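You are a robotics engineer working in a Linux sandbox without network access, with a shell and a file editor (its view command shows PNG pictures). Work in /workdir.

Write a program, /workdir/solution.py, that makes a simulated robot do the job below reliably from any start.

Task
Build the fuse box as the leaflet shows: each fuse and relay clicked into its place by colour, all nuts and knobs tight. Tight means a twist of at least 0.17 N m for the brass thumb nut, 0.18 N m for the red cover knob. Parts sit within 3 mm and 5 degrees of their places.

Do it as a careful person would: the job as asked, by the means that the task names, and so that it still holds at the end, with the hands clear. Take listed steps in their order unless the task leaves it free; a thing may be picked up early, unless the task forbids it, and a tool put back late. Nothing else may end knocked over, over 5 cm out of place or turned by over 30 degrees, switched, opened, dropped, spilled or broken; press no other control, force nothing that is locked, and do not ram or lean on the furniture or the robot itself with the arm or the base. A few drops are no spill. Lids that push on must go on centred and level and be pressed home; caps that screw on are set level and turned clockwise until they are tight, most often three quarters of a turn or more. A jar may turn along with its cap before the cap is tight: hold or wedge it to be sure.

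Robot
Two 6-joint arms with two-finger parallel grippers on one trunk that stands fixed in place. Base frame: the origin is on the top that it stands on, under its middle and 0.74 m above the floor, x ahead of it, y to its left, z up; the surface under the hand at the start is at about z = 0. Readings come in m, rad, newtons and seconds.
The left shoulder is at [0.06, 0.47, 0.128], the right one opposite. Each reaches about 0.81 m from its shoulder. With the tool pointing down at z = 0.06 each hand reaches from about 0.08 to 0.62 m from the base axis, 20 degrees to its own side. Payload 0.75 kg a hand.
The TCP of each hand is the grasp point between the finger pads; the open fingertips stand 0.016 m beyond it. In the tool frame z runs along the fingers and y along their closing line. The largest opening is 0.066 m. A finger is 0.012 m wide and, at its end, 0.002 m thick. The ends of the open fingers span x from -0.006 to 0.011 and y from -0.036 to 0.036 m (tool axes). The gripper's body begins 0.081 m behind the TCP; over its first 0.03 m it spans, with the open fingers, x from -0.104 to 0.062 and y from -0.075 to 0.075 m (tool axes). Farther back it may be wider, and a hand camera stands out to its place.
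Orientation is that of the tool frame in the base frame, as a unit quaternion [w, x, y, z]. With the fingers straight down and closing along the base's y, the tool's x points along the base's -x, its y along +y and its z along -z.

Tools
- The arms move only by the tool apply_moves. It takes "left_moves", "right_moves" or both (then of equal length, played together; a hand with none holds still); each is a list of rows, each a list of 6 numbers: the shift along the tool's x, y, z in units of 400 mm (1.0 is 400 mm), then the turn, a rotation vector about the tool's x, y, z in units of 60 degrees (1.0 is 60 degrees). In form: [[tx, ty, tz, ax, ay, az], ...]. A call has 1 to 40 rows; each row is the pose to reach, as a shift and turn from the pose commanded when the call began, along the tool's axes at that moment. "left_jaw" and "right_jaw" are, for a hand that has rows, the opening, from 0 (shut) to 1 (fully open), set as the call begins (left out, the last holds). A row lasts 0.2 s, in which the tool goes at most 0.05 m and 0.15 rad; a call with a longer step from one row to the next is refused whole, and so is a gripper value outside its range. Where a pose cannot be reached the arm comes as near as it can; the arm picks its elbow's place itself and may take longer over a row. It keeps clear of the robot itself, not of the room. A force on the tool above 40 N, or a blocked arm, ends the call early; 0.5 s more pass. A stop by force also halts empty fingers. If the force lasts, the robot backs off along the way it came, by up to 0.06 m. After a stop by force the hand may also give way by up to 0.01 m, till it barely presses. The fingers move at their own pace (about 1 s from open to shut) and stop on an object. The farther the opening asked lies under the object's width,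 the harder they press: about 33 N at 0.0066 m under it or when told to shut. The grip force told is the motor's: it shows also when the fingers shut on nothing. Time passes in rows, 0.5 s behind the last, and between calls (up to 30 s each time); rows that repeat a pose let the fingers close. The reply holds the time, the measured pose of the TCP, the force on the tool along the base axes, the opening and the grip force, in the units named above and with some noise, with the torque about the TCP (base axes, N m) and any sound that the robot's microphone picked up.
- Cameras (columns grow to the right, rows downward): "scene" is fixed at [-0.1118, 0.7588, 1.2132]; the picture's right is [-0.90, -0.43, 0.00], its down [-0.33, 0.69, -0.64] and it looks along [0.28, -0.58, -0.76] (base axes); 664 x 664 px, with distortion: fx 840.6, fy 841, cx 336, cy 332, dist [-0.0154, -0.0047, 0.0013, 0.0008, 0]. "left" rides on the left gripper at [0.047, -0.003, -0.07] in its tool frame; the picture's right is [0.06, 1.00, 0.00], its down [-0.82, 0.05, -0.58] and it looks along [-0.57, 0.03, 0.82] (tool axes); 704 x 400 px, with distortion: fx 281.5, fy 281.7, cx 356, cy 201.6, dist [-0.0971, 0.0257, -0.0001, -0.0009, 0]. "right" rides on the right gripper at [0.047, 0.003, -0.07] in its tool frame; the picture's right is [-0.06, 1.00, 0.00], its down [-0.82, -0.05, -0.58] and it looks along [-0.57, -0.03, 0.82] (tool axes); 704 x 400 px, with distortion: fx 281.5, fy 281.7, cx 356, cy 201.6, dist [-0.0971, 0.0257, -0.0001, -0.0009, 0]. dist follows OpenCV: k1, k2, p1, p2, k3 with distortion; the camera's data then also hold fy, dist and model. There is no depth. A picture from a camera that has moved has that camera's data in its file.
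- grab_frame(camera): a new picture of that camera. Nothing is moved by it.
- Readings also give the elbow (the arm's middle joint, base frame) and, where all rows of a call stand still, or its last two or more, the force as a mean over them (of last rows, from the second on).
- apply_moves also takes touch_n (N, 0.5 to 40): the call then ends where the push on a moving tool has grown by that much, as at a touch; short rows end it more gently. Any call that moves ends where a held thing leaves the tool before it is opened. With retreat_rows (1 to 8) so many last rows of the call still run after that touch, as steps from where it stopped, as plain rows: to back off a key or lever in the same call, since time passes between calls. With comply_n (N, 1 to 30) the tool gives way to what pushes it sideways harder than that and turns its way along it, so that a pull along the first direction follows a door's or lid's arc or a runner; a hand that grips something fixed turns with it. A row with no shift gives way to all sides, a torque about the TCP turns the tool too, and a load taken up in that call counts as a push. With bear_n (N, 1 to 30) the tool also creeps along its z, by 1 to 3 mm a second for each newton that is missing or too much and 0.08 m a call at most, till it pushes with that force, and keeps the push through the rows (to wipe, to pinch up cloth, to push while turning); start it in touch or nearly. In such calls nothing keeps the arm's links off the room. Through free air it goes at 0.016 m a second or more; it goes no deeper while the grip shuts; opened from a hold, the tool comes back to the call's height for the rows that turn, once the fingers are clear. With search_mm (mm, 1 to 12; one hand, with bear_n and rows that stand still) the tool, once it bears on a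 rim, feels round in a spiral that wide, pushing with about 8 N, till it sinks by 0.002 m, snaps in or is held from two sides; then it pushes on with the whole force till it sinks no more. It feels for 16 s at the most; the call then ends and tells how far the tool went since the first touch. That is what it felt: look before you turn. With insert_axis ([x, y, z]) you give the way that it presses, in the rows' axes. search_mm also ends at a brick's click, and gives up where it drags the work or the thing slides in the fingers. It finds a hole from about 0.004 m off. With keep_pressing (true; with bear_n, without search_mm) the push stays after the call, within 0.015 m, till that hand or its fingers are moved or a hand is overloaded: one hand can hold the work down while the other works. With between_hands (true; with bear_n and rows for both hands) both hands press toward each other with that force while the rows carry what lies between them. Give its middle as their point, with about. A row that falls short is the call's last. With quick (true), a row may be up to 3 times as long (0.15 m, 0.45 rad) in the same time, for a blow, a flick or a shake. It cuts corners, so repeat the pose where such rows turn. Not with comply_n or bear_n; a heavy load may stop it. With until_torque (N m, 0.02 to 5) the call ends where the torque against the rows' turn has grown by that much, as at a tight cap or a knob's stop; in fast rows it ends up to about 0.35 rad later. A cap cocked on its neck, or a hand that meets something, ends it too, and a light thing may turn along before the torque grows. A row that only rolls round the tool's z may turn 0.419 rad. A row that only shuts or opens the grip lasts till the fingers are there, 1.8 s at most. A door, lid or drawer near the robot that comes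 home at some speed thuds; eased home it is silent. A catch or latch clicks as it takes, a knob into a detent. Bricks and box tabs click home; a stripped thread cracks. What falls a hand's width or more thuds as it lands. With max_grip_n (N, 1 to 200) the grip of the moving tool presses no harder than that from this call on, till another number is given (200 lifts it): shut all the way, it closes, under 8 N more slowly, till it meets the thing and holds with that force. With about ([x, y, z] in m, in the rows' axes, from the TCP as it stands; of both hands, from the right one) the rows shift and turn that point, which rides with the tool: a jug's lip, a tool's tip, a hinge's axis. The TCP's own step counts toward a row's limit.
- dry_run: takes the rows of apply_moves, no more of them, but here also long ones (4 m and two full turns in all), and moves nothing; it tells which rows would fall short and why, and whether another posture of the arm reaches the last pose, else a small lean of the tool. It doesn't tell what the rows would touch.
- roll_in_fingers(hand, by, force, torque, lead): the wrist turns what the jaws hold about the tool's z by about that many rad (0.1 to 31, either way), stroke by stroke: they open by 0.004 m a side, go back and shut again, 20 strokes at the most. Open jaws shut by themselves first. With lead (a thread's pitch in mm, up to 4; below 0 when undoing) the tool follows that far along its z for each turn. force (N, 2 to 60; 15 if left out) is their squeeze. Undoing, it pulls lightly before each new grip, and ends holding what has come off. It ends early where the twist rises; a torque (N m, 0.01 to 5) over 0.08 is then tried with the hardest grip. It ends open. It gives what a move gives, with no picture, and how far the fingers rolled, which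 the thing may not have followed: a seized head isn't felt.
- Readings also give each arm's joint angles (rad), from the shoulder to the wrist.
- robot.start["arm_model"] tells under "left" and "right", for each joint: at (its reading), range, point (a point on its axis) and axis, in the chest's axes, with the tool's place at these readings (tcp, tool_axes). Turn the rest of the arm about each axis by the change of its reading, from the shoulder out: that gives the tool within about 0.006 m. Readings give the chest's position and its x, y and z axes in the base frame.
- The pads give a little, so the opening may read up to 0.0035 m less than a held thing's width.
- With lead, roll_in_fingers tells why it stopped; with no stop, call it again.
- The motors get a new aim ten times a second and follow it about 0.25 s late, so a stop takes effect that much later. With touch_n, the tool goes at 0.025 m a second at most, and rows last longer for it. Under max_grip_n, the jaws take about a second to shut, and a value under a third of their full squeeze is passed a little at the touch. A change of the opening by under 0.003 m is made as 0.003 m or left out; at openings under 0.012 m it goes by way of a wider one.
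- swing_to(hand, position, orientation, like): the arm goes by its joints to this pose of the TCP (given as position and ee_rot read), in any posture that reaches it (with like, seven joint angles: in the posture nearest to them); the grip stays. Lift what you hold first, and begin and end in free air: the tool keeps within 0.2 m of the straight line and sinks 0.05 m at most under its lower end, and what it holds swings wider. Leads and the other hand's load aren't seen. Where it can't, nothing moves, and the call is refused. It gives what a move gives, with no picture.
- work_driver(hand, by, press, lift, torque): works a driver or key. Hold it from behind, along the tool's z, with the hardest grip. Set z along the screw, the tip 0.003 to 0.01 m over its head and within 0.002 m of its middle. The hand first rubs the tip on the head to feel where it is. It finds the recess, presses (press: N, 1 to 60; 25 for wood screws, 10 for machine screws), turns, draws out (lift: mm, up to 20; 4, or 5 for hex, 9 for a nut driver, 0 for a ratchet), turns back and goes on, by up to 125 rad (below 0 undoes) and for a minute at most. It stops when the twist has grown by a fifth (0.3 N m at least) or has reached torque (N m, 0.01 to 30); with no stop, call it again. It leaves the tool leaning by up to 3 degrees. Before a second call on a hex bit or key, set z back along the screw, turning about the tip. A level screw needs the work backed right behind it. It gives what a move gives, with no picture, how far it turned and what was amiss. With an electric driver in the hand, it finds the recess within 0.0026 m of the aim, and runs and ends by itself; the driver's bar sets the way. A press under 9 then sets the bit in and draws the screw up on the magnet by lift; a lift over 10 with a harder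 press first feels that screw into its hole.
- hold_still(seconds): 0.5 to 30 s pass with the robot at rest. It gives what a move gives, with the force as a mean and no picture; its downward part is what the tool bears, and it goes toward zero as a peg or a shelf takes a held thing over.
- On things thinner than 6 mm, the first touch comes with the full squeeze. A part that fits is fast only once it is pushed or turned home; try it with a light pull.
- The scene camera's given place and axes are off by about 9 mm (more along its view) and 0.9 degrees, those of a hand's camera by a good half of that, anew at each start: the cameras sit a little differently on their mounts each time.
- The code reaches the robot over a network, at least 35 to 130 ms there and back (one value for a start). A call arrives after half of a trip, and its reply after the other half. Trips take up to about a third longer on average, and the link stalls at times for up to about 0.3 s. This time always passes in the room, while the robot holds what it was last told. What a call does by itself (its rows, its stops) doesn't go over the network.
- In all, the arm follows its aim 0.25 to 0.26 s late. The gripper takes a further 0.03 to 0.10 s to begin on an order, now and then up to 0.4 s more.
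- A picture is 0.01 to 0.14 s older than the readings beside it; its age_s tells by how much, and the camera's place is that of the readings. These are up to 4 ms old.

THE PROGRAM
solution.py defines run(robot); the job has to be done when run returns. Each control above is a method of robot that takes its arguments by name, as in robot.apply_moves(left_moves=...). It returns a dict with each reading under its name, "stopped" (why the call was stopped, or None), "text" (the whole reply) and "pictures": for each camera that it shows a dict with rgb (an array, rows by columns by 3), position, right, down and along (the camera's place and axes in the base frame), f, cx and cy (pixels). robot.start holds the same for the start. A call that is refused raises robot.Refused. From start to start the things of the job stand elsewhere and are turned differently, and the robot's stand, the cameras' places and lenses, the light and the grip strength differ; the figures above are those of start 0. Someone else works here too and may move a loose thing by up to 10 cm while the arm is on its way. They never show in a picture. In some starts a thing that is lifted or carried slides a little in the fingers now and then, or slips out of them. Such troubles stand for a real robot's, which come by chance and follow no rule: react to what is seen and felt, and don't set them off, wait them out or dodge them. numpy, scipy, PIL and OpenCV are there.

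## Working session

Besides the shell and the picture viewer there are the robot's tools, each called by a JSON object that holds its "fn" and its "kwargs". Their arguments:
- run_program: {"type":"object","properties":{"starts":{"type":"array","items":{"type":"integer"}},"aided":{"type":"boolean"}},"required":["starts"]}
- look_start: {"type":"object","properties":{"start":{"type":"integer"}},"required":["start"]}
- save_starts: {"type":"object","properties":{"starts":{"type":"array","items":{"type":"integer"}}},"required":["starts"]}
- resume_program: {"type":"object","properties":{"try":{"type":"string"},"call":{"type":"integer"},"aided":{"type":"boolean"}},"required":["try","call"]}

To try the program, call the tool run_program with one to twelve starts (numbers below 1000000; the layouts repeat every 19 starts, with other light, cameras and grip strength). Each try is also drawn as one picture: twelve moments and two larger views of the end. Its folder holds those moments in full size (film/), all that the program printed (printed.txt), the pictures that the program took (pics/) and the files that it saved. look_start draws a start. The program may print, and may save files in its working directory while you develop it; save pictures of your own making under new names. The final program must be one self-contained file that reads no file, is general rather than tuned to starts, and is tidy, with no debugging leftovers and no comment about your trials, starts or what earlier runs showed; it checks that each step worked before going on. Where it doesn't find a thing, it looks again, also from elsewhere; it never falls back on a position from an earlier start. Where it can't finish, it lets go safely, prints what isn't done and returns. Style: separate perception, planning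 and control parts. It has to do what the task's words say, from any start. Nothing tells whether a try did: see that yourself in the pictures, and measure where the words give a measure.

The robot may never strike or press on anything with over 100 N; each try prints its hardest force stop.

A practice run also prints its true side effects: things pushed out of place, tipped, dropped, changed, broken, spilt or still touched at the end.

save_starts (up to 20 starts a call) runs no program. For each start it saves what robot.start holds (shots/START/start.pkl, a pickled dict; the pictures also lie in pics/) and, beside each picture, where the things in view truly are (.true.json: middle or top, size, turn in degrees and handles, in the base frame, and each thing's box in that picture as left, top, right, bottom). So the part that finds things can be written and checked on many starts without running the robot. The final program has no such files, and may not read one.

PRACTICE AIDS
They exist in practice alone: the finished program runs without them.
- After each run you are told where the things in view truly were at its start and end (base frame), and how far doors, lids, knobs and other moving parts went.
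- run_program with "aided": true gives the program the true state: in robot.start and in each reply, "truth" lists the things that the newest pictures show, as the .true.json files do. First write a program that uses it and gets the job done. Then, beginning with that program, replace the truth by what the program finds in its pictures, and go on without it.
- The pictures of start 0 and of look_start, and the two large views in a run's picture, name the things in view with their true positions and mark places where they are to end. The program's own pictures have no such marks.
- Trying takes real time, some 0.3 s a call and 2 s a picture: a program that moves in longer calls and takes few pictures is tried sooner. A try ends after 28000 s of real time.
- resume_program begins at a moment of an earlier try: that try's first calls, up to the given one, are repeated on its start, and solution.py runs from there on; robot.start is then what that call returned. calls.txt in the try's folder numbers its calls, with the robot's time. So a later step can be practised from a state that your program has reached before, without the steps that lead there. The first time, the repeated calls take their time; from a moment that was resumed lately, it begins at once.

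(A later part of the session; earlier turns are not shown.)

```bash
cd /workdir && cat src/a_geometry.py src/b_kit.py src/c_vision.py
```

```text
"""Builds the fuse box: main fuse, washers, nuts, relays, blade fuses, cover and knobs.

The file has these parts: geometry, the kit's dimensions, perception, the arm's model,
control, planning and the job. Poses are 4 x 4 matrices; lengths are in metres.
"""
from dataclasses import dataclass, field
from functools import partial
from itertools import product
from typing import Callable

import cv2
import numpy as np
from scipy.ndimage import gaussian_filter1d, maximum_filter1d
from scipy.optimize import least_squares, linear_sum_assignment
from scipy.spatial.transform import Rotation

# ======================================================================================
# Geometry
# ======================================================================================

MM = 0.001
DEG = np.pi / 180
X, Y, Z = np.eye(3)


def frame(position=(0, 0, 0), axes=None):
    pose = np.eye(4)
    pose[:3, 3] = position
    if axes is not None:
        pose[:3, :3] = axes
    return pose


def twist(vector):
    """The pose with this shift and rotation vector."""
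    return frame(vector[:3], cv2.Rodrigues(np.array(vector[3:], float))[0])


def untwist(pose):
    return np.r_[pose[:3, 3], Rotation.from_matrix(pose[:3, :3]).as_rotvec()]


def shift(x=0.0, y=0.0, z=0.0):
    return frame((x, y, z))


def turn(axis, angle):
    return twist(np.r_[0, 0, 0, axis * angle])


def level(x, y, z=0.0, yaw=0.0):
    return shift(x, y, z) @ turn(Z, yaw)


def inverse(pose):
    return frame(-pose[:3, :3].T @ pose[:3, 3], pose[:3, :3].T)


def carry(pose, points):
    return np.asarray(points) @ pose[:3, :3].T + pose[:3, 3]


def origin(pose):
    return pose[:3, 3]


def yaw_of(pose):
    return np.arctan2(pose[1, 0] - pose[0, 1], pose[0, 0] + pose[1, 1])


def tilt_of(pose):
    return np.arccos(min(1.0, abs(pose[2, 2])))


def levelled(pose, z=None):
    return level(pose[0, 3], pose[1, 3], pose[2, 3] if z is None else z, yaw_of(pose))


def gap(start, goal):
    """Shift and rotation vector from one pose to another, along the base's axes."""
    rotation = Rotation.from_matrix(goal[:3, :3] @ start[:3, :3].T)
    return np.r_[origin(goal) - origin(start), rotation.as_rotvec()]


def between(start, goal, share):
    step = twist(gap(start, goal) * share)
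    return frame(origin(start) + origin(step), step[:3, :3] @ start[:3, :3])


def apart(first, second):
    """Distance of two poses as seen from above."""
    return float(np.hypot(*(origin(first) - origin(second))[:2]))


def unit(vectors):
    return vectors / (np.linalg.norm(vectors, axis=-1, keepdims=True) + 1e-12)


def wrapped(angle, period=2 * np.pi):
    return (angle + period / 2) % period - period / 2


def hand_pose(position, heading=0.0, lean=0.0):
    """Fingers down, camera facing along the heading; leaning makes it face further down."""
    return level(*position, heading) @ turn(Y, np.pi + lean)


def heading_of(hand):
    return np.arctan2(-hand[0, 1], hand[1, 1])


# ======================================================================================
# The kit and the gripper
# ======================================================================================


def mm(*lengths):
    return np.array(lengths) * MM


@dataclass(eq=False)
class Kind:
    """A sort of part. Its frame lies in the middle of its body's underside; y is the gripped way."""
    name: str
    shape: str
    size: np.ndarray  # of the body
    grip_depth: float  # of the fingertips under the top
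    hue: tuple = None  # and how far it strays, in degrees; None for white and grey
    bore: float = 0.0
    pitch: float = 0.0  # of the thread

    @property
    def height(self):
        return self.size[2]

    @property
    def round(self):
        return self.shape in ("nut", "washer")


FUSES = {colour: Kind(colour + " fuse", "block", mm(9, 29, 22), 11 * MM, hue)
         for colour, hue in (("red", (0, 11)), ("orange", (26, 11)),
                             ("yellow", (53, 12)), ("green", (136, 25)))}
RELAYS = {colour: Kind(colour + " relay", "block", mm(22, 28, 26), 13 * MM, hue)
          for colour, hue in (("blue", (222, 8)), ("grey", None), ("white", None))}
MAIN_FUSE = Kind("main fuse", "strap", mm(24, 19, 16), 12 * MM, (277, 22), 9.2 * MM)
WASHER = Kind("washer", "washer", mm(19, 19, 2.4), 2.4 * MM, None, 9 * MM)
NUT = Kind("brass nut", "nut", mm(22, 22, 14), 6 * MM, (48, 13), 8.3 * MM, 1.25 * MM)
KNOB = Kind("red knob", "nut", mm(25, 25, 14), 7 * MM, (0, 13), 6.3 * MM, 1.0 * MM)
COVER = Kind("cover", "cover", mm(248, 116, 53), 14 * MM)

BLADES = 11 * MM  # stand out under a fuse or relay
STRAP_SIZE, STRAP_FOOT = mm(70, 17, 1.6), 5 * MM  # the main fuse's copper strap
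LID_HEIGHT, HANDLE_SIZE = 35 * MM, mm(60, 14, 18)
GASKET_SIZE = mm(245.5, 113.3, 2)

# The box's frame lies on the table under its middle: x towards the studs, y towards the cable.
BOX_SIZE = mm(248, 116, 30)
BOX_TOP = BOX_SIZE[2]
FUSE_SOCKETS = [mm(-77 + 15 * index, -24.4) for index in range(8)]
RELAY_SOCKETS = [mm(-72.5 + 32 * index, 25.6) for index in range(4)]
FUSE_MARK, RELAY_MARK = mm(11.22, 31.25), mm(24.25, 30.25)
SOCKET_FLOOR = 22 * MM
STUDS = [mm(71, -25.4), mm(71, 25.4)]
STUD_TOP, COLLAR_TOP = 55 * MM, 35 * MM
POSTS = [mm(-110, 0), mm(110, 0)]
POST_TOP, PILLAR_TOP = 79 * MM, 62 * MM

# The rack and the tray lie with their x to the robot's right.
RACK_SIZE = mm(250, 139.5, 16)
FUSE_SLOTS = [mm(-98 + 28 * index, -35, 16) for index in range(8)]
RELAY_SLOTS = [mm(-87 + 58 * index, 35, 16) for index in range(4)]
TRAY_SIZE = mm(259.5, 84, 6)
TRAY_TOP = TRAY_SIZE[2]
PEGS = [mm(45, -22, 15), mm(45, 22, 15)]  # their shoulders carry the washers
PEG_SIZE = mm(12, 12, 20)

# What the leaflet shows, along the box's x.
RELAY_ORDER = "grey", "blue", "blue", "white"
FUSE_ORDER = "red", "yellow", "green", "orange", "yellow", "red", "orange", "green"

# A finger's outline in the tool's frame; y counts from its pad.
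FINGER_BACK = mm([17.45, 21.45, -29], [8.43, 1.97, 16])
FINGER_END = mm([8.14, -0.09, 16], [-1.28, -0.14, 16])
FINGER_FRONT = mm([-1.28, -0.14, 16], [-23.68, 6.13, -45])
FINGERTIP = mm(3, 0, 16)
WIDEST = 66 * MM


# ======================================================================================
# Perception: pictures, edges and model fitting
# ======================================================================================

PROFILE_STEP = 0.5  # px between the samples of a profile across an edge


class View:
    """A picture with its lens, its camera's pose and the pixels that no finger hides."""

    def __init__(self, picture):
        self.rgb = cv2.GaussianBlur(np.asarray(picture["rgb"], np.float32), (0, 0), 0.7)
        self.focal = np.array([picture["f"], picture.get("fy", picture["f"])], float)
        self.centre = np.array([picture["cx"], picture["cy"]], float) - 0.5
        self.distortion = np.array(picture.get("dist", np.zeros(5)), float)
        axes = np.column_stack([picture["right"], picture["down"], picture["along"]])
        self.pose = frame(picture["position"], Rotation.from_matrix(axes).as_matrix())
        self.clear = np.ones(self.rgb.shape[:2], np.float32)
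        self.joints = self.hand = self.opening = None

    def pixels(self, points):
        """Pixels of points in the camera's frame."""
        flat = np.clip(points[..., :2] / np.maximum(points[..., 2:], 1e-4), -3, 3)
        x, y = flat[..., 0], flat[..., 1]
        k1, k2, p1, p2 = self.distortion[:4]
        r2 = np.minimum(x * x + y * y, 3.0)
        radial = 1 + r2 * (k1 + k2 * r2)
        bent = np.stack([x * radial + 2 * p1 * x * y + p2 * (r2 + 2 * x * x),
                         y * radial + 2 * p2 * x * y + p1 * (r2 + 2 * y * y)], -1)
        return bent * self.focal + self.centre

    def project(self, pose, points):
        return self.pixels(carry(inverse(self.pose) @ pose, points))

    def point_at(self, pixel, height):
        """Where the ray through a pixel meets a level plane."""
        flat = cv2.undistortPoints(np.reshape((pixel - self.centre) / self.focal, (1, 1, 2)),
                                   np.eye(3), self.distortion).ravel()
        ray = self.pose[:3, :3] @ np.r_[flat, 1]
        return origin(self.pose) + ray * (height - self.pose[2, 3]) / min(ray[2], -1e-3)

    def shows(self, pixels):
        return sample(self.clear, pixels, cv2.BORDER_CONSTANT) > 0.99

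    def hide(self, pose, outline, margin=7):
        """Marks what lies behind a closed outline as hidden."""
        outline = np.asarray(outline)
        dense = np.linspace(outline, np.roll(outline, -1, 0), 12, axis=1).reshape(-1, 3)
        polygon = [np.round(self.project(pose, dense)).astype(np.int32)]
        cv2.fillPoly(self.clear, polygon, 0)
        cv2.polylines(self.clear, polygon, True, 0, margin)

    def colours(self, pose, points):
        """Colours of those of the points that are in sight."""
        pixels = self.project(pose, points)
        return sample(self.rgb, pixels)[self.shows(pixels)]

    def plan(self, image, middle, span, cell):
        """The image laid on the level plane through middle, and the plane's points."""
        steps = np.arange(-span, span + cell / 2, cell)
        points = np.stack(np.meshgrid(steps, steps, [0.0]), -1)[:, :, 0] + middle
        pixels = self.project(np.eye(4), points)
        return sample(image, pixels), self.shows(pixels), points


def sample(image, pixels, border=cv2.BORDER_REPLICATE):
    grid = np.asarray(pixels, np.float32).reshape(len(pixels), -1, 2)
    values = cv2.remap(image, grid, None, cv2.INTER_LINEAR, borderMode=border)
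    return values.reshape(pixels.shape[:-1] + image.shape[2:])


def brightness(rgb):
    return rgb.mean(-1)


def chroma(rgb):
    """Colour as a complex number: its angle is the hue, its size the saturation."""
    red, green, blue = np.moveaxis(rgb, -1, 0)
    return (red - (green + blue) / 2 + 0.866j * (green - blue)) / (rgb.max(-1) + 12)


def ramp(value, low, high):
    return np.clip((value - low) / (high - low), 0, 1).astype(np.float32)


def tinted(hue, width, weak=0.12, strong=0.3):
    """A measure from 0 to 1 of how well colours match a hue (degrees)."""
    def likeness(rgb):
        colour = chroma(rgb) * np.exp(-1j * hue * DEG)
        return ramp(abs(colour), weak, strong) * ramp(abs(np.angle(colour)) / DEG, 2 * width, width)
    return likeness


def greyness(rgb):
    return ramp(abs(chroma(rgb)), 0.25, 0.1)


def redness(rgb):
    return rgb[..., 0] - rgb[..., 1:].mean(-1)


def across(values, pixels):
    """The profiles so many pixels further in and further out."""
    steps = round(pixels / PROFILE_STEP)
    return np.roll(values, steps, 1), np.roll(values, -steps, 1)


def any_step(profiles):
    inner, outer = across(profiles, 1)
    return np.linalg.norm(inner - outer, axis=-1) / 14


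def bright_inside(profiles):
    inner, outer = across(brightness(profiles), 1)
    return (inner - outer) / 8


def dark_inside(profiles):
    return -bright_inside(profiles)


def colour_inside(likeness):
    def strength(profiles):
        inner, outer = across(likeness(profiles), 2.5)
        return any_step(profiles) * ramp(inner - outer, -0.15, 0.45) * ramp(inner, 0, 0.3)
    return strength


def line_of(measure, half_width, contrast):
    def strength(profiles):
        values = measure(profiles)
        inner, outer = across(values, half_width)
        is_line = ramp(values - np.maximum(inner, outer), -contrast / 4, contrast / 4)
        return (values - (inner + outer) / 2) * is_line / contrast
    return strength


@dataclass
class Edge:
    """Points along an edge of a model. Strength rates profiles; 1 is a faint edge."""
    points: np.ndarray
    along: np.ndarray
    outward: np.ndarray
    strength: Callable
    noise: float = 1.0  # px

    def moved(self, pose):
        axes = pose[:3, :3].T
        return Edge(carry(pose, self.points), self.along @ axes, self.outward @ axes,
                    self.strength, self.noise)

    def only(self, keep):
        return Edge(self.points[keep], self.along[keep], self.outward[keep],
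                    self.strength, self.noise)


def joined(edges):
    stacks = [np.vstack([getattr(edge, name) for edge in edges])
              for name in ("points", "along", "outward")]
    return Edge(*stacks, edges[0].strength, edges[0].noise)


def polygon(corners, spacing, strength, noise=1.0):
    points, along = [], []
    for start, end in zip(corners, np.roll(corners, -1, 0)):
        count = int(np.linalg.norm(end - start) / spacing)
        for share in np.linspace(0, 1, count + 2)[1:-1]:
            points.append(start + share * (end - start))
            along.append(unit(end - start))
    points, along = np.reshape(points, (-1, 3)), np.reshape(along, (-1, 3))
    return Edge(points, along, unit(points - np.mean(corners, 0)), strength, noise)


def rectangle(x, y, z, width, depth):
    return np.array([[x + a * width / 2, y + b * depth / 2, z]
                     for a, b in ((-1, -1), (1, -1), (1, 1), (-1, 1))])


def spokes(count):
    angles = np.arange(count) * 2 * np.pi / count
    return np.column_stack([np.cos(angles), np.sin(angles), np.zeros(count)])


def circle(middle, radius, strength, noise=1.0, count=28):
    outward = spokes(count)
    return Edge(middle + radius * outward, np.cross(Z, outward), outward, strength, noise)


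def flanks(eye, place, radius, low, high, strength):
    """The two sides of an upright cylinder."""
    outward = np.repeat([[1], [-1]], 5, 0) * unit(np.cross(Z, np.r_[place[:2] - eye[:2], 0]))
    heights = np.tile(np.linspace(low, high, 7)[1:-1], 2)[:, None]
    return Edge(np.r_[place[:2], 0] + radius * outward + heights * Z, np.tile(Z, (10, 1)),
                outward, strength)


def hull_from(eye, vertices):
    """The vertices on the outline of a convex body, in order."""
    ahead = unit(vertices.mean(0) - eye)
    sideways = np.linalg.svd(ahead[None])[2][1:]
    rays = vertices - eye
    flat = (rays @ sideways.T) / (rays @ ahead)[:, None]
    return vertices[cv2.convexHull(flat.astype(np.float32), returnPoints=False).ravel()]


def bevelled_box(size, foot=0.0, bevel=1.1 * MM):
    half = size / 2
    return np.array([(foot + half[2]) * Z + np.array(signs) * (half - bevel * (1 - axis))
                     for signs in product((-1, 1), repeat=3) for axis in np.eye(3)])


class Profiles:
    """Edge strengths along the normals of a model's edges, as the pictures show them."""

    def __init__(self, views, model, pose, reach):
        self.offsets = np.arange(-reach, reach + 0.01, PROFILE_STEP)
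        border = 10
        wide = np.arange(-border, len(self.offsets) + border) * PROFILE_STEP - reach
        strengths, slopes, noises, shown = [], [], [], []
        nudged = [pose @ twist(step) for step in np.eye(6) * 1e-5]
        edges = [(view, edge) for view in views
                 for edge in model(origin(inverse(pose) @ view.pose)) if len(edge.points)]
        for view, edge in edges:
            pixels = view.project(pose, edge.points)
            along = unit(view.project(pose, edge.points + 1e-4 * edge.along) - pixels)
            outward = view.project(pose, edge.points + 1e-4 * edge.outward) - pixels
            normal = along[:, ::-1] * [-1, 1]
            normal *= np.where((normal * outward).sum(1) < 0, -1, 1)[:, None]
            line = pixels[:, None] + wide[:, None] * normal[:, None]
            colours = np.mean([sample(view.rgb, line + side * along[:, None])
                               for side in (-1.3, 0, 1.3)], 0)
            strengths.append((edge.strength(colours) * view.shows(line))[:, border:-border])
            slopes.append(np.column_stack(
                [((view.project(other, edge.points) - pixels) * normal).sum(1) / 1e-5
                 for other in nudged]))
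            noises.append(np.full(len(pixels), edge.noise))
            shown.append(view.shows(pixels))
        self.shown = np.concatenate(shown)
        self.strengths = np.maximum(np.vstack(strengths), 0)[self.shown]
        self.slopes = np.vstack(slopes)[self.shown]
        self.noises = np.concatenate(noises)[self.shown]

    def peaks(self):
        """How far out each edge point truly lies (px), and how sure that is (0 to 1)."""
        nearness = np.exp(-0.7 * (self.offsets / self.offsets[-1]) ** 2)
        best = (np.sqrt(self.strengths) * nearness)[:, 1:-1].argmax(1) + 1
        rows = np.arange(len(best))
        for _ in range(2):
            uphill = np.argmax([self.strengths[rows, best + side] for side in (-1, 0, 1)], 0)
            best = np.clip(best + uphill - 1, 1, len(self.offsets) - 2)
        before, peak, after = (self.strengths[rows, best + side] for side in (-1, 0, 1))
        fraction = np.clip((after - before) / (2 * (2 * peak - before - after) + 1e-9), -1, 1)
        sure = ramp(peak, 0.5, 1.5) * (peak >= np.maximum(before, after))
        return self.offsets[best] + PROFILE_STEP * fraction, sure

    def best_guess(self, spread):
        """The change of pose within the spread that puts most points on an edge."""
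        random = np.random.default_rng(0)
        votes = self.strengths / (self.strengths + 2) / self.noises[:, None]
        rows = np.arange(len(votes))
        leaders = np.zeros((1, 6))
        for scale, count in ((1.2, 2500), (0.35, 60), (0.12, 40)):
            blur = max(1.0, 0.2 * scale * self.offsets[-1])
            soft = gaussian_filter1d(maximum_filter1d(votes, int(blur) | 1), blur)
            soft[:, [0, -1]] = 0
            jitter = random.normal(size=(count, len(leaders), 6)) * spread * scale
            guesses = np.vstack([leaders, (leaders + jitter).reshape(-1, 6)])
            places = (guesses @ self.slopes.T - self.offsets[0]) / PROFILE_STEP + 0.5
            scores = soft[rows, np.clip(places, 0, votes.shape[1] - 1).astype(int)].sum(1)
            scores *= 1 - 0.004 * ((guesses / spread) ** 2).sum(1)
            leaders = guesses[np.argsort(-scores)[:25]]
        return leaders[0]


@dataclass
class Fit:
    pose: np.ndarray
    matched: float = 0.0  # number of edge points that lie on an edge
    share: float = 0.0  # their share of the points in sight
    covariance: np.ndarray = None


def spread_of(flat, height, tilt, yaw):
    """How far a pose may be off, from millimetres and degrees."""
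    return np.array([flat * MM, flat * MM, height * MM, tilt * DEG, tilt * DEG, yaw * DEG])


def fit_model(views, model, guess, spread):
    """Moves a model from the guess onto the pictures' edges; model(eye) gives its edges."""
    pose = guess
    found = Profiles(views, model, pose, 2)
    for scale in (1, 0.3):
        if len(found.slopes) < 8:
            return Fit(guess)
        reach = 3 * np.percentile(np.linalg.norm(found.slopes * spread * scale, axis=1), 80)
        if reach > 3:
            found = Profiles(views, model, pose, min(round(reach) + 1, 60))
            pose = pose @ twist(found.best_guess(spread * scale))
    for reach in (4, 3, 2):
        found = Profiles(views, model, pose, reach)
        if len(found.slopes) < 8:
            return Fit(guess)
        offsets, sure = found.peaks()
        drift, step = untwist(inverse(guess) @ pose), np.zeros(6)
        for _ in range(6):
            misses = offsets - found.slopes @ step
            weights = sure / found.noises ** 2 / (1 + (misses / (0.3 * reach)) ** 2) ** 2
            information = found.slopes.T @ (found.slopes * weights[:, None]) + np.diag(spread ** -2)
            step = np.linalg.solve(
                information, found.slopes.T @ (weights * offsets) - drift / spread ** 2)
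        pose = pose @ twist(step)
    matched = float((sure * (abs(misses) < 0.5 + 0.6 * found.noises)).sum())
    return Fit(pose, matched, matched / len(sure), np.linalg.inv(information))


def best_fit(views, model, guesses, spread):
    return max((fit_model(views, model, guess, spread) for guess in guesses),
               key=lambda fit: fit.matched * fit.share, default=Fit(np.eye(4)))


def propose(view, image, patches, middle, span, yaws, scales=(1.0,), cell=1.5 * MM, count=4):
    """Level poses near middle where a pattern of (corners, weight) patches suits the image."""
    plan, shown, points = view.plan(image, middle, span, cell)
    size = int(max(np.linalg.norm(corners[:, :2], axis=1).max() for corners, _ in patches)
               * max(scales) / cell) + 12
    around = cv2.GaussianBlur(plan * shown, (0, 0), 5) / (
        cv2.GaussianBlur(shown.astype(np.float32), (0, 0), 5) + 1e-3)
    plan = np.pad((plan - around) * shown, size)
    eye, proposals = origin(view.pose), []
    for yaw, scale in product(yaws, scales):
        pattern = np.zeros((2 * size + 1,) * 2, np.float32)
        for corners, weight in patches:
            layer = np.zeros((6 * size + 3,) * 2, np.float32)
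            flat = 3 * (carry(turn(Z, yaw), corners)[:, :2] * scale / cell + size) + 1
            cv2.fillPoly(layer, [np.round(flat).astype(np.int32)], weight)
            pattern += cv2.resize(layer, pattern.shape, interpolation=cv2.INTER_AREA)
        pattern = cv2.GaussianBlur(pattern, (0, 0), 1.0)
        match = cv2.matchTemplate(plan, pattern / np.linalg.norm(pattern), cv2.TM_CCORR)
        for _ in range(count if len(yaws) == 1 else 1):
            _, score, _, (column, row) = cv2.minMaxLoc(match)
            cv2.circle(match, (column, row), 6, -1e9, -1)
            place = eye + (points[row, column] - eye) / scale
            proposals.append((score, level(*place, yaw)))
    return [pose for _, pose in sorted(proposals, key=lambda item: -item[0])[:count]]
```

```bash
cd /workdir && cat src/d_models.py
```

```text
# ======================================================================================
# Perception: the things of the job
# ======================================================================================

WHITE_LINE = line_of(brightness, 2.5, 12)
RED_LINE = line_of(redness, 4, 10)


def finger_edges(opening):
    edges = []
    for side, (ends, shares, outward) in product((-1, 1), (
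            (FINGER_BACK, np.linspace(0.3, 0.95, 14), X),
            (FINGER_END, np.linspace(0.25, 0.75, 5), -Y),
            (FINGER_FRONT, np.linspace(0.05, 0.9, 20), -Y))):
        start, end = (ends + Y * opening / 2) * [1, side, 1]
        rows = np.ones((len(shares), 1))
        edges.append(Edge(start + shares[:, None] * (end - start), rows * unit(end - start),
                          rows * outward * [1, side, 1], dark_inside, 0.4))
    return [joined(edges)]


def hide_fingers(view):
    knuckle = 0.75 * FINGER_BACK[0] + 0.25 * FINGER_BACK[1]
    outline = np.array([knuckle, FINGER_BACK[1], *FINGER_END, FINGER_FRONT[1],
                        FINGER_FRONT[1] + [-0.01, 0, -0.025], FINGER_FRONT[1] + [0, 0.1, -0.025],
                        knuckle + 0.08 * Y])
    view.clear[:] = 1
    for side in (-1, 1):
        view.hide(view.hand, (outline + Y * view.opening / 2) * [1, side, 1])


def find_mount(views, told):
    """The camera's pose on the tool, from where the fingers show; None if they do not."""
    spread = spread_of(5, 5, 0.3, 0.3)

    def fits_from(mount):
        fits = []
        for view in views:
            view.pose, view.clear[:] = np.eye(4), 1
            edges = [edge.moved(inverse(mount)) for edge in finger_edges(view.opening)]
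            fits.append(fit_model([view], lambda eye: edges, np.eye(4), spread))
        return [fit for fit in fits if abs(untwist(fit.pose)[3:]).max() < 1.3 * DEG]

    best = max(fits_from(told), key=lambda fit: fit.matched, default=Fit(np.eye(4)))
    rough = told @ frame(-origin(best.pose))
    spread[:3] = 1.2 * MM
    good = [fit for fit in fits_from(rough) if fit.share > 0.75]
    if len(good) < 3:
        return None
    prior = np.diag(spread ** -2)
    weights = [np.linalg.inv(fit.covariance) for fit in good]
    change = np.linalg.solve(sum(weights) - (len(good) - 1) * prior,
                             sum(w @ untwist(fit.pose) for w, fit in zip(weights, good)))
    return rough @ inverse(twist(change))


def slab_edges(size, eye, spacing, noise):
    """The rim of a slab's top, and the foot of each wall that faces the eye."""
    rim = polygon(rectangle(0, 0, size[2], *size[:2]), spacing, any_step, noise)
    facing = ((eye - rim.points) * np.cross(rim.along, Z)).sum(1) > 0
    walls = joined([rim.only(facing), rim.only(facing).moved(shift(z=-size[2]))])
    walls.noise = 1.7 * noise
    return [rim.only(~facing), walls]


def socket_marks(grown=0.0):
    return [rectangle(*place, BOX_TOP, *(size + grown))
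            for places, size in ((FUSE_SOCKETS, FUSE_MARK), (RELAY_SOCKETS, RELAY_MARK))
            for place in places]


BOX_EDGES = [joined([polygon(mark, 5 * MM, WHITE_LINE, 0.5) for mark in socket_marks()]),
             polygon(rectangle(0, 0, BOX_TOP, *BOX_SIZE[:2]), 10 * MM, any_step, 1.5)]


def box_model(eye):
    return BOX_EDGES


def propose_box(view, middle, span, yaws, scales):
    lines = cv2.morphologyEx(brightness(view.rgb), cv2.MORPH_TOPHAT, np.ones((7, 7)))
    patches = [(mark, weight) for weight in (1, -1) for mark in socket_marks(weight * 1.5 * MM)]
    poses = propose(view, np.minimum(lines, 60), patches, np.r_[middle[:2], BOX_TOP], span, yaws, scales)
    return [pose @ shift(z=-BOX_TOP) for pose in poses]


def outline_strength(kind):
    if kind.hue is None or kind is RELAYS["blue"]:
        return any_step
    return colour_inside(tinted(*kind.hue))


def block_edges(kind, eye):
    outline = hull_from(eye, bevelled_box(kind.size))
    top = polygon(rectangle(0, 0, kind.height - 0.6 * MM, *(kind.size[:2] - MM)), 3 * MM, any_step, 2)
    facing = ((eye - top.points) * np.cross(top.along, Z)).sum(1) > 10 * MM
    return [polygon(outline, 2.2 * MM, outline_strength(kind)), top.only(facing & (eye[2] > kind.height))]


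def strap_edges(kind, eye):
    body, top = hull_from(eye, bevelled_box(kind.size, bevel=1.4 * MM)), STRAP_FOOT + STRAP_SIZE[2]
    strap = polygon(hull_from(eye, bevelled_box(STRAP_SIZE, STRAP_FOOT, 0)), 3 * MM, any_step)
    holes = [circle(np.r_[y, 0, top - 0.3 * MM], kind.bore / 2, any_step, count=12) for _, y in STUDS]
    return [polygon(body, 3 * MM, outline_strength(kind), 1.5),
            joined([strap.only(abs(strap.points[:, 0]) > 18 * MM), *holes])]


def nut_edges(kind, eye):
    radius, strength = kind.size[0] / 2 - 0.15 * MM, outline_strength(kind)
    top, foot = circle(kind.height * Z, radius, strength), circle(0 * Z, radius, strength, 1.5)
    near = top.outward @ eye > radius
    near_top = circle(kind.height * Z, radius, any_step, 1.5).only(top.outward @ eye > 2.5 * radius)
    bore = circle(kind.height * Z, kind.bore / 2, any_step, 0.7, 16)
    return [top.only(~near), foot.only(near), near_top, bore]


def washer_edges(kind, eye):
    return [circle(kind.height * Z, kind.size[0] / 2, any_step, count=32),
            circle(kind.height * Z, kind.bore / 2, any_step, count=16)]


def cover_edges(kind, eye):
    gasket = rectangle(0, 0, GASKET_SIZE[2], *GASKET_SIZE[:2])
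    handle = hull_from(eye, bevelled_box(HANDLE_SIZE, LID_HEIGHT))
    return [polygon(gasket, 6 * MM, RED_LINE), polygon(handle, 3 * MM, any_step)]


def model_of(kind):
    return partial({"block": block_edges, "strap": strap_edges, "nut": nut_edges,
                    "washer": washer_edges, "cover": cover_edges}[kind.shape], kind)


def rack_model(eye):
    slots = [(slot, FUSES["red"]) for slot in FUSE_SLOTS] + [(slot, RELAYS["blue"]) for slot in RELAY_SLOTS]
    blocks = [polygon(hull_from(eye, slot + bevelled_box(kind.size)), 6 * MM, any_step)
              for slot, kind in slots]
    return [*slab_edges(RACK_SIZE, eye, 5 * MM, 1), joined(blocks)]


def tray_model(eye):
    pins = [circle(np.r_[peg[:2], PEG_SIZE[2]], 2.4 * MM, any_step, 2, 12) for peg in PEGS]
    return [*slab_edges(TRAY_SIZE, eye, 5 * MM, 1), joined(pins)]


def propose_plate(view, size, middle, span, yaws, scales):
    patches = [(rectangle(0, 0, 0, *(size[:2] + margin)), weight)
               for margin, weight in ((14 * MM, -1), (0, 2), (-14 * MM, -1))]
    paleness = -np.minimum(abs(chroma(view.rgb)), 0.3).astype(np.float32)
    poses = propose(view, paleness, patches, np.r_[middle[:2], size[2]], span, yaws, scales, 2.5 * MM)
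    return [pose @ shift(z=-size[2]) for pose in poses]


def propose_cover(view, middle, span, yaws, scales):
    lines = cv2.morphologyEx(redness(view.rgb), cv2.MORPH_TOPHAT, np.ones((9, 9)))
    patches = [(rectangle(0, 0, 0, *(GASKET_SIZE[:2] + 4 * MM * weight)), weight) for weight in (1, -1)]
    return propose(view, np.minimum(lines, 25), patches, middle, span, yaws, scales, 2.5 * MM)


def sort_by_colour(views, poses, kinds):
    """Which of the kinds of block stands at each of the poses."""
    top = np.array(list(product((-0.25, 0.25), (-0.4, -0.25, 0.25, 0.4), [1]))) * kinds[0].size
    colours = np.array([np.median(np.vstack([view.colours(pose, top) for view in views]), 0)
                        for pose in poses])
    lightness = brightness(colours) / brightness(colours).max()

    def mismatch(kind):
        if kind.hue is None:
            return abs(chroma(colours)) + abs(lightness - (1 if kind is RELAYS["white"] else 0.8))
        return abs(chroma(colours) - 0.5 * np.exp(1j * kind.hue[0] * DEG))

    costs = np.nan_to_num([mismatch(kind) for kind in kinds]).T ** 2
    return [kinds[index] for index in linear_sum_assignment(costs)[1]]


def coloured_spots(view, kind):
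    """Pixels in the middle of the larger patches of a kind's colour."""
    likeness = tinted(*kind.hue)(view.rgb) * view.clear
    mask = cv2.morphologyEx((likeness > 0.5).astype(np.uint8), cv2.MORPH_OPEN, np.ones((5, 5)))
    _, _, stats, middles = cv2.connectedComponentsWithStats(mask)
    areas = stats[1:, cv2.CC_STAT_AREA]
    return [middles[1 + index] for index in np.argsort(-areas)[:8] if areas[index] > 100]


def propose_washers(view, middle, span):
    shade = np.log(brightness(view.rgb) + 20)
    steepness = np.hypot(cv2.Sobel(shade, -1, 1, 0), cv2.Sobel(shade, -1, 0, 1))
    patches = [(spokes(24) * (diameter / 2 + weight * 0.7 * MM), weight)
               for diameter in (WASHER.size[0], WASHER.bore) for weight in (1, -1)]
    poses = propose(view, np.minimum(steepness, 0.25), patches, middle + WASHER.height * Z, span,
                    [0.0], cell=0.7 * MM, count=8)
    return [pose @ shift(z=-WASHER.height) for pose in poses]


def washers_at_pegs(tray):
    """Poses of a washer that lies on a peg's shoulder or leans against it."""
    leaning = shift(*mm(12, 0, -3.7)) @ turn(Y, 34 * DEG)
    return [tray @ frame(peg) @ stance for peg in PEGS
            for stance in [shift()] + [turn(Z, angle * DEG) @ leaning for angle in range(0, 360, 20)]]
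```

```bash
cd /workdir && cat src/e_arm.py src/f_control.py
```

```text
# ======================================================================================
# The arm's model
# ======================================================================================


class Chain:
    """An arm's kinematics, and how its true pose departs from what the motors read."""

    ERROR_SPREAD = np.r_[[0.05] * 6, [0.02] * 4, 0.3 * MM, 0.15 * MM, 0.4 * MM, [0.004] * 3]
    STIFFNESS = np.array([100, 300, 350, 60, 100, 10])  # N m / rad

    def __init__(self, description, chest):
        self.used = [index for index, axis in enumerate(description["axis"]) if np.any(axis)]
        self.rest = np.array(description["at"])[self.used]
        self.limits = np.array(description["range"])[self.used]
        self.pivots = carry(chest, np.array(description["point"])[self.used])
        self.axes = unit(np.array(description["axis"])[self.used] @ chest[:3, :3].T)
        tool_axes = Rotation.from_matrix(np.transpose(description["tool_axes"])).as_matrix()
        self.tool = chest @ frame(description["tcp"], tool_axes)
        self.shoulder = self.pivots[1]
        self.errors = np.zeros(len(self.ERROR_SPREAD))  # joint zeros, flex, tool

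    def forward(self, joints):
        """The tool's pose as it would be read, and its Jacobian."""
        pose, axes, pivots = np.eye(4), [], []
        for axis, pivot, angle in zip(self.axes, self.pivots, joints - self.rest):
            axes.append(pose[:3, :3] @ axis)
            pivots.append(pose[:3, :3] @ pivot + pose[:3, 3])
            rotation = cv2.Rodrigues(axis * angle)[0]
            pose = pose @ frame(pivot - rotation @ pivot, rotation)
        pose = pose @ self.tool
        return pose, np.hstack([np.cross(axes, origin(pose) - pivots), axes]).T

    def truly(self, joints, errors=None):
        """The tool's true pose, and its Jacobian."""
        errors = self.errors if errors is None else errors
        levers = self.forward(joints)[1][2]
        pose, jacobian = self.forward(joints + errors[:6] + np.r_[0, errors[6:10], 0] * levers)
        return pose @ twist(errors[10:]), jacobian

    def refined(self, joints, read_pose):
        """The coarse joint readings, sharpened by the reading of the tool's pose."""
        pose, jacobian = self.forward(joints)
        weights = np.repeat([5.0, 0.8], 3)
        rows = np.vstack([jacobian * weights[:, None], np.eye(6)])
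        misses = np.r_[gap(pose, read_pose) * weights, np.zeros(6)]
        return joints + np.linalg.lstsq(rows, misses, rcond=None)[0]

    def bearing(self, position):
        return np.arctan2(position[1] - self.shoulder[1], position[0] - self.shoulder[0])

    def wound_heading(self, hand):
        """The hand's heading, counted without passing the wrist's end stop."""
        bearing = self.bearing(origin(hand))
        return bearing + wrapped(heading_of(hand) - bearing)

    def solve(self, goal, joints=None):
        """Joint readings that put the tool truly at the goal, or None."""
        if joints is None:
            bearing, sense = self.bearing(origin(goal)), self.axes[0, 2]
            joints = [sense * bearing, 0.1, 1.6, 0, 1.4, sense * (bearing - self.wound_heading(goal))]
        joints = np.array(joints, float)
        for _ in range(30):
            pose, jacobian = self.truly(joints)
            miss = gap(pose, goal)
            if abs(miss).max() < 2e-5:
                return joints
            step = np.linalg.solve(jacobian.T @ jacobian + 1e-6 * np.eye(6), jacobian.T @ miss)
            joints += step * min(1, 0.4 / abs(step).max())
        return None

    def ease(self, goal):
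        """How far the joints stay from their ends and the elbow from straight; < 0 out of reach."""
        joints = self.solve(goal)
        if joints is None:
            return -1.0
        room = np.minimum(joints - self.limits[:, 0], self.limits[:, 1] - joints)
        return float((room - [0.1, 0.1, 0.35, 0.1, 0.05, 0.1]).min())

    def lag(self, joints):
        """By how much each joint sags under the arm's weight, and trails from friction."""
        levers = -self.forward(joints)[1][2]
        upper, fore, hand = levers[1] - levers[2], levers[2] - levers[4], levers[4]
        sag = [0, 47 * upper + 36 * fore + 8 * hand - 1, 29 * fore + 7 * hand,
               51 * levers[3], 25 * hand, 0]
        friction = [2.5, 6 + 32 * max(upper, 0), 5.5, 3, 3.5, 2.6]
        return np.array(sag) / 1000, np.array(friction) / 1000

    def strain(self, joints, force):
        """How far beyond their readings the joints must aim for the tool to exert a force."""
        return self.forward(joints)[1][:3].T @ force / self.STIFFNESS


@dataclass
class Sighting:
    """A level thing on the table, as a hand's camera saw it."""
    chain: Chain
    joints: np.ndarray
    thing: str
    in_tool: np.ndarray
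    covariance: np.ndarray


def calibrate(sightings):
    """Sets the chains' errors so that all sightings agree; gives the things' poses."""
    chains = list(dict.fromkeys(sighting.chain for sighting in sightings))
    rough = {s.thing: s.chain.truly(s.joints)[0] @ s.in_tool for s in sightings}
    floor = np.diag(spread_of(0.2, 0.2, 0.06, 0.06) ** 2)
    whiteners = [np.linalg.inv(np.linalg.cholesky(s.covariance + floor)) for s in sightings]

    def unpack(values):
        errors, places = np.split(values, [len(chains) * len(Chain.ERROR_SPREAD)])
        return (dict(zip(chains, errors.reshape(len(chains), -1))),
                {thing: level(x, y, 0, yaw) for thing, (x, y, yaw) in zip(rough, places.reshape(-1, 3))})

    def misses(values):
        errors, poses = unpack(values)
        rows = [error / Chain.ERROR_SPREAD for error in errors.values()]
        for s, whitener in zip(sightings, whiteners):
            seen = s.chain.truly(s.joints, errors[s.chain])[0] @ s.in_tool
            rows.append(whitener @ untwist(inverse(seen) @ poses[s.thing]))
        return np.concatenate(rows)

    start = np.concatenate([chain.errors for chain in chains]
                           + [[*origin(pose)[:2], yaw_of(pose)] for pose in rough.values()])
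    result = least_squares(misses, start, x_scale="jac", max_nfev=4)
    result = least_squares(misses, result.x, x_scale="jac", loss="soft_l1", f_scale=2, max_nfev=4)
    errors, poses = unpack(result.x)
    for chain, error in errors.items():
        chain.errors = error
    calibrate.last = result.fun  #DEV
    return poses


# ======================================================================================
# Control
# ======================================================================================

ROW_UNITS = np.repeat([0.4, 60 * DEG], 3)
ROW_LIMITS = 0.049, 0.147
ROW_TIME = 0.2
ROWS_PER_CALL = 40


class Setback(Exception):
    """A step did not go as planned."""


def reading_of(reply, side):
    w, x, y, z = reply[side + "_ee_rot"]
    return frame(reply[side + "_position"], Rotation.from_quat([x, y, z, w]).as_matrix())


def steps_for(start, goal, length, angle):
    difference = gap(start, goal)
    return max(np.linalg.norm(difference[:3]) / length, np.linalg.norm(difference[3:]) / angle)


class Arm:
    """Moves one arm in true coordinates and takes pictures with its camera."""

    def __init__(self, robot, side):
        start = robot.start
        chest = frame(start["chest position"], np.transpose(start["chest axes"]))
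        self.robot, self.side = robot, side
        self.chain = Chain(start["arm_model"][side], chest)
        self.read(start)
        self.commanded = self.reading
        self.mount = inverse(self.reading) @ View(start["pictures"][side]).pose

    def read(self, reply):
        self.reply, self.reading = reply, reading_of(reply, self.side)
        angles = np.array(reply[self.side + "_joint angles"])[self.chain.used]
        self.joints = self.chain.refined(angles, self.reading)
        self.opening = reply[self.side + "_width"]
        self.stopped = reply["stopped"]

    @property
    def pose(self):
        return self.chain.truly(self.joints)[0]

    def look(self):
        view = View(self.robot.grab_frame(camera=self.side)["pictures"][self.side])
        view.joints, view.opening = self.joints, self.opening
        self.orient(view)
        keep(self, view)  #DEV
        return view

    def orient(self, view):
        """Sets a picture's pose by the present calibration."""
        view.hand = self.chain.truly(view.joints)[0]
        view.pose = view.hand @ self.mount
        hide_fingers(view)

    def swing(self, joints=None):
        """Goes to these joint readings through free air; the commanded pose is known after it."""
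        joints = self.joints if joints is None else joints
        aim = self.chain.forward(joints - self.chain.lag(joints)[0])[0]
        x, y, z, w = Rotation.from_matrix(aim[:3, :3]).as_quat().tolist()
        posture = np.zeros(7)
        posture[self.chain.used] = joints
        self.read(self.robot.swing_to(hand=self.side, position=origin(aim).tolist(),
                                      orientation=[w, x, y, z], like=posture.tolist()))
        self.commanded = aim

    def send(self, aims, opening=None, **options):
        """Plays poses to the motors; gives False if the robot stopped on the way."""
        rows = [self.commanded]
        for aim in aims:
            start, count = rows[-1], int(steps_for(rows[-1], aim, *ROW_LIMITS)) + 1
            rows += [between(start, aim, (index + 1) / count) for index in range(count)]
        if opening is not None:
            options[self.side + "_jaw"] = float(np.clip(opening / WIDEST, 0, 1))
        for first in range(1, len(rows), ROWS_PER_CALL):
            batch = rows[first:first + ROWS_PER_CALL]
            options[self.side + "_moves"] = [
                (untwist(inverse(self.commanded) @ row) / ROW_UNITS).tolist() for row in batch]
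            self.read(self.robot.apply_moves(**options))
            self.commanded = batch[-1]
            if self.stopped:
                self.commanded = self.reading
                return False
        return True

    def track(self, goals, speed):
        """Joint readings along straight lines through the goals, easing off at the end."""
        poses = [self.pose]
        for goal in goals:
            start = poses[-1]
            swivel = self.chain.wound_heading(goal) - self.chain.wound_heading(start)
            unturned = frame(origin(goal), turn(Z, -swivel)[:3, :3] @ goal[:3, :3])
            count = int(np.hypot(steps_for(start, unturned, speed * ROW_TIME, 0.12), swivel / 0.13)) + 1
            for share in np.arange(1, count + 1) / count:
                pose = between(start, unturned, share)
                poses.append(frame(origin(pose), turn(Z, swivel * share)[:3, :3] @ pose[:3, :3]))
        poses[-1:] = [between(poses[-2], poses[-1], share) for share in (0.6, 0.9, 1)]
        path = [self.joints]
        for pose in poses[1:]:
            path.append(self.chain.solve(pose, path[-1]))
            if path[-1] is None:
                raise Setback("it is out of the arm's reach")
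        return path

    def move(self, *goals, speed=0.16, opening=None, push=0.0, **options):
        """Follows straight lines, aiming ahead of sag and friction; ends pushing down so hard."""
        path, aims, sense = self.track(goals, speed), [], np.zeros(6)
        for index, joints in enumerate(path[1:]):
            sag, friction = self.chain.lag(joints)
            sense = np.clip(sense + (joints - path[index]) / 0.0008, -1, 1)
            aims.append(joints - sag + friction * sense)
        aims += aims[-1:] * 2
        if push:
            strain = self.chain.strain(joints, -push * Z)
            strain += friction * np.clip(strain / 0.002, -1, 1)
            aims += [joints - sag + strain * share for share in (0.5, 0.7, 0.85, 1, 1)]
        else:
            aims.append(joints - sag)
        arrived = self.send([self.chain.forward(aim)[0] for aim in aims], opening, **options)
        moved(self, path, sense, goals[-1], push)  #DEV
        return arrived

    def nudge(self, change):
        """Turns some joints a little while friction holds the others."""
        sag, friction = self.chain.lag(self.joints)
        rest = self.joints + change - sag
        aims = [rest + friction * np.sign(change)] * 3 + [rest]
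        self.send([self.chain.forward(aim)[0] for aim in aims])

    def slopes(self, point):
        """How a point that rides with the tool moves with each joint."""
        pose, jacobian = self.chain.truly(self.joints)
        return jacobian[:3] + np.cross(jacobian[3:].T, pose[:3, :3] @ point).T

    def settle(self, goal, point=FINGERTIP, within=0.35 * MM):
        """Brings a point that rides with the tool exactly to where it is at the goal."""
        used, allowed = [0, 1, 4], np.array([within, 0.8 * MM, within])
        for _ in range(8):
            slopes = self.slopes(point)[:, used]
            wanted = np.linalg.solve(slopes, carry(goal, point) - carry(self.pose, point))
            change = np.zeros(6)
            change[used] = wanted * (abs(wanted) * np.linalg.norm(slopes, axis=0) > allowed)
            if not change.any():
                break
            self.nudge(change)
        note('    settled', _, (carry(self.pose, point) - carry(goal, point)) * 1000)  #DEV

    def dip(self, goal, point, above, below):
        """Lowers a riding point exactly through its place at the goal, by the shoulder alone."""
        slope = self.slopes(point)[:, 1]
        self.settle(frame(slope / slope[2] * above) @ goal, point)
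        sink = carry(goal, point)[2] - below - carry(self.pose, point)[2]
        self.nudge(np.eye(6)[1] * sink / slope[2])

    def open_to(self, opening, **options):
        self.send([self.commanded] * 2, opening, **options)
```

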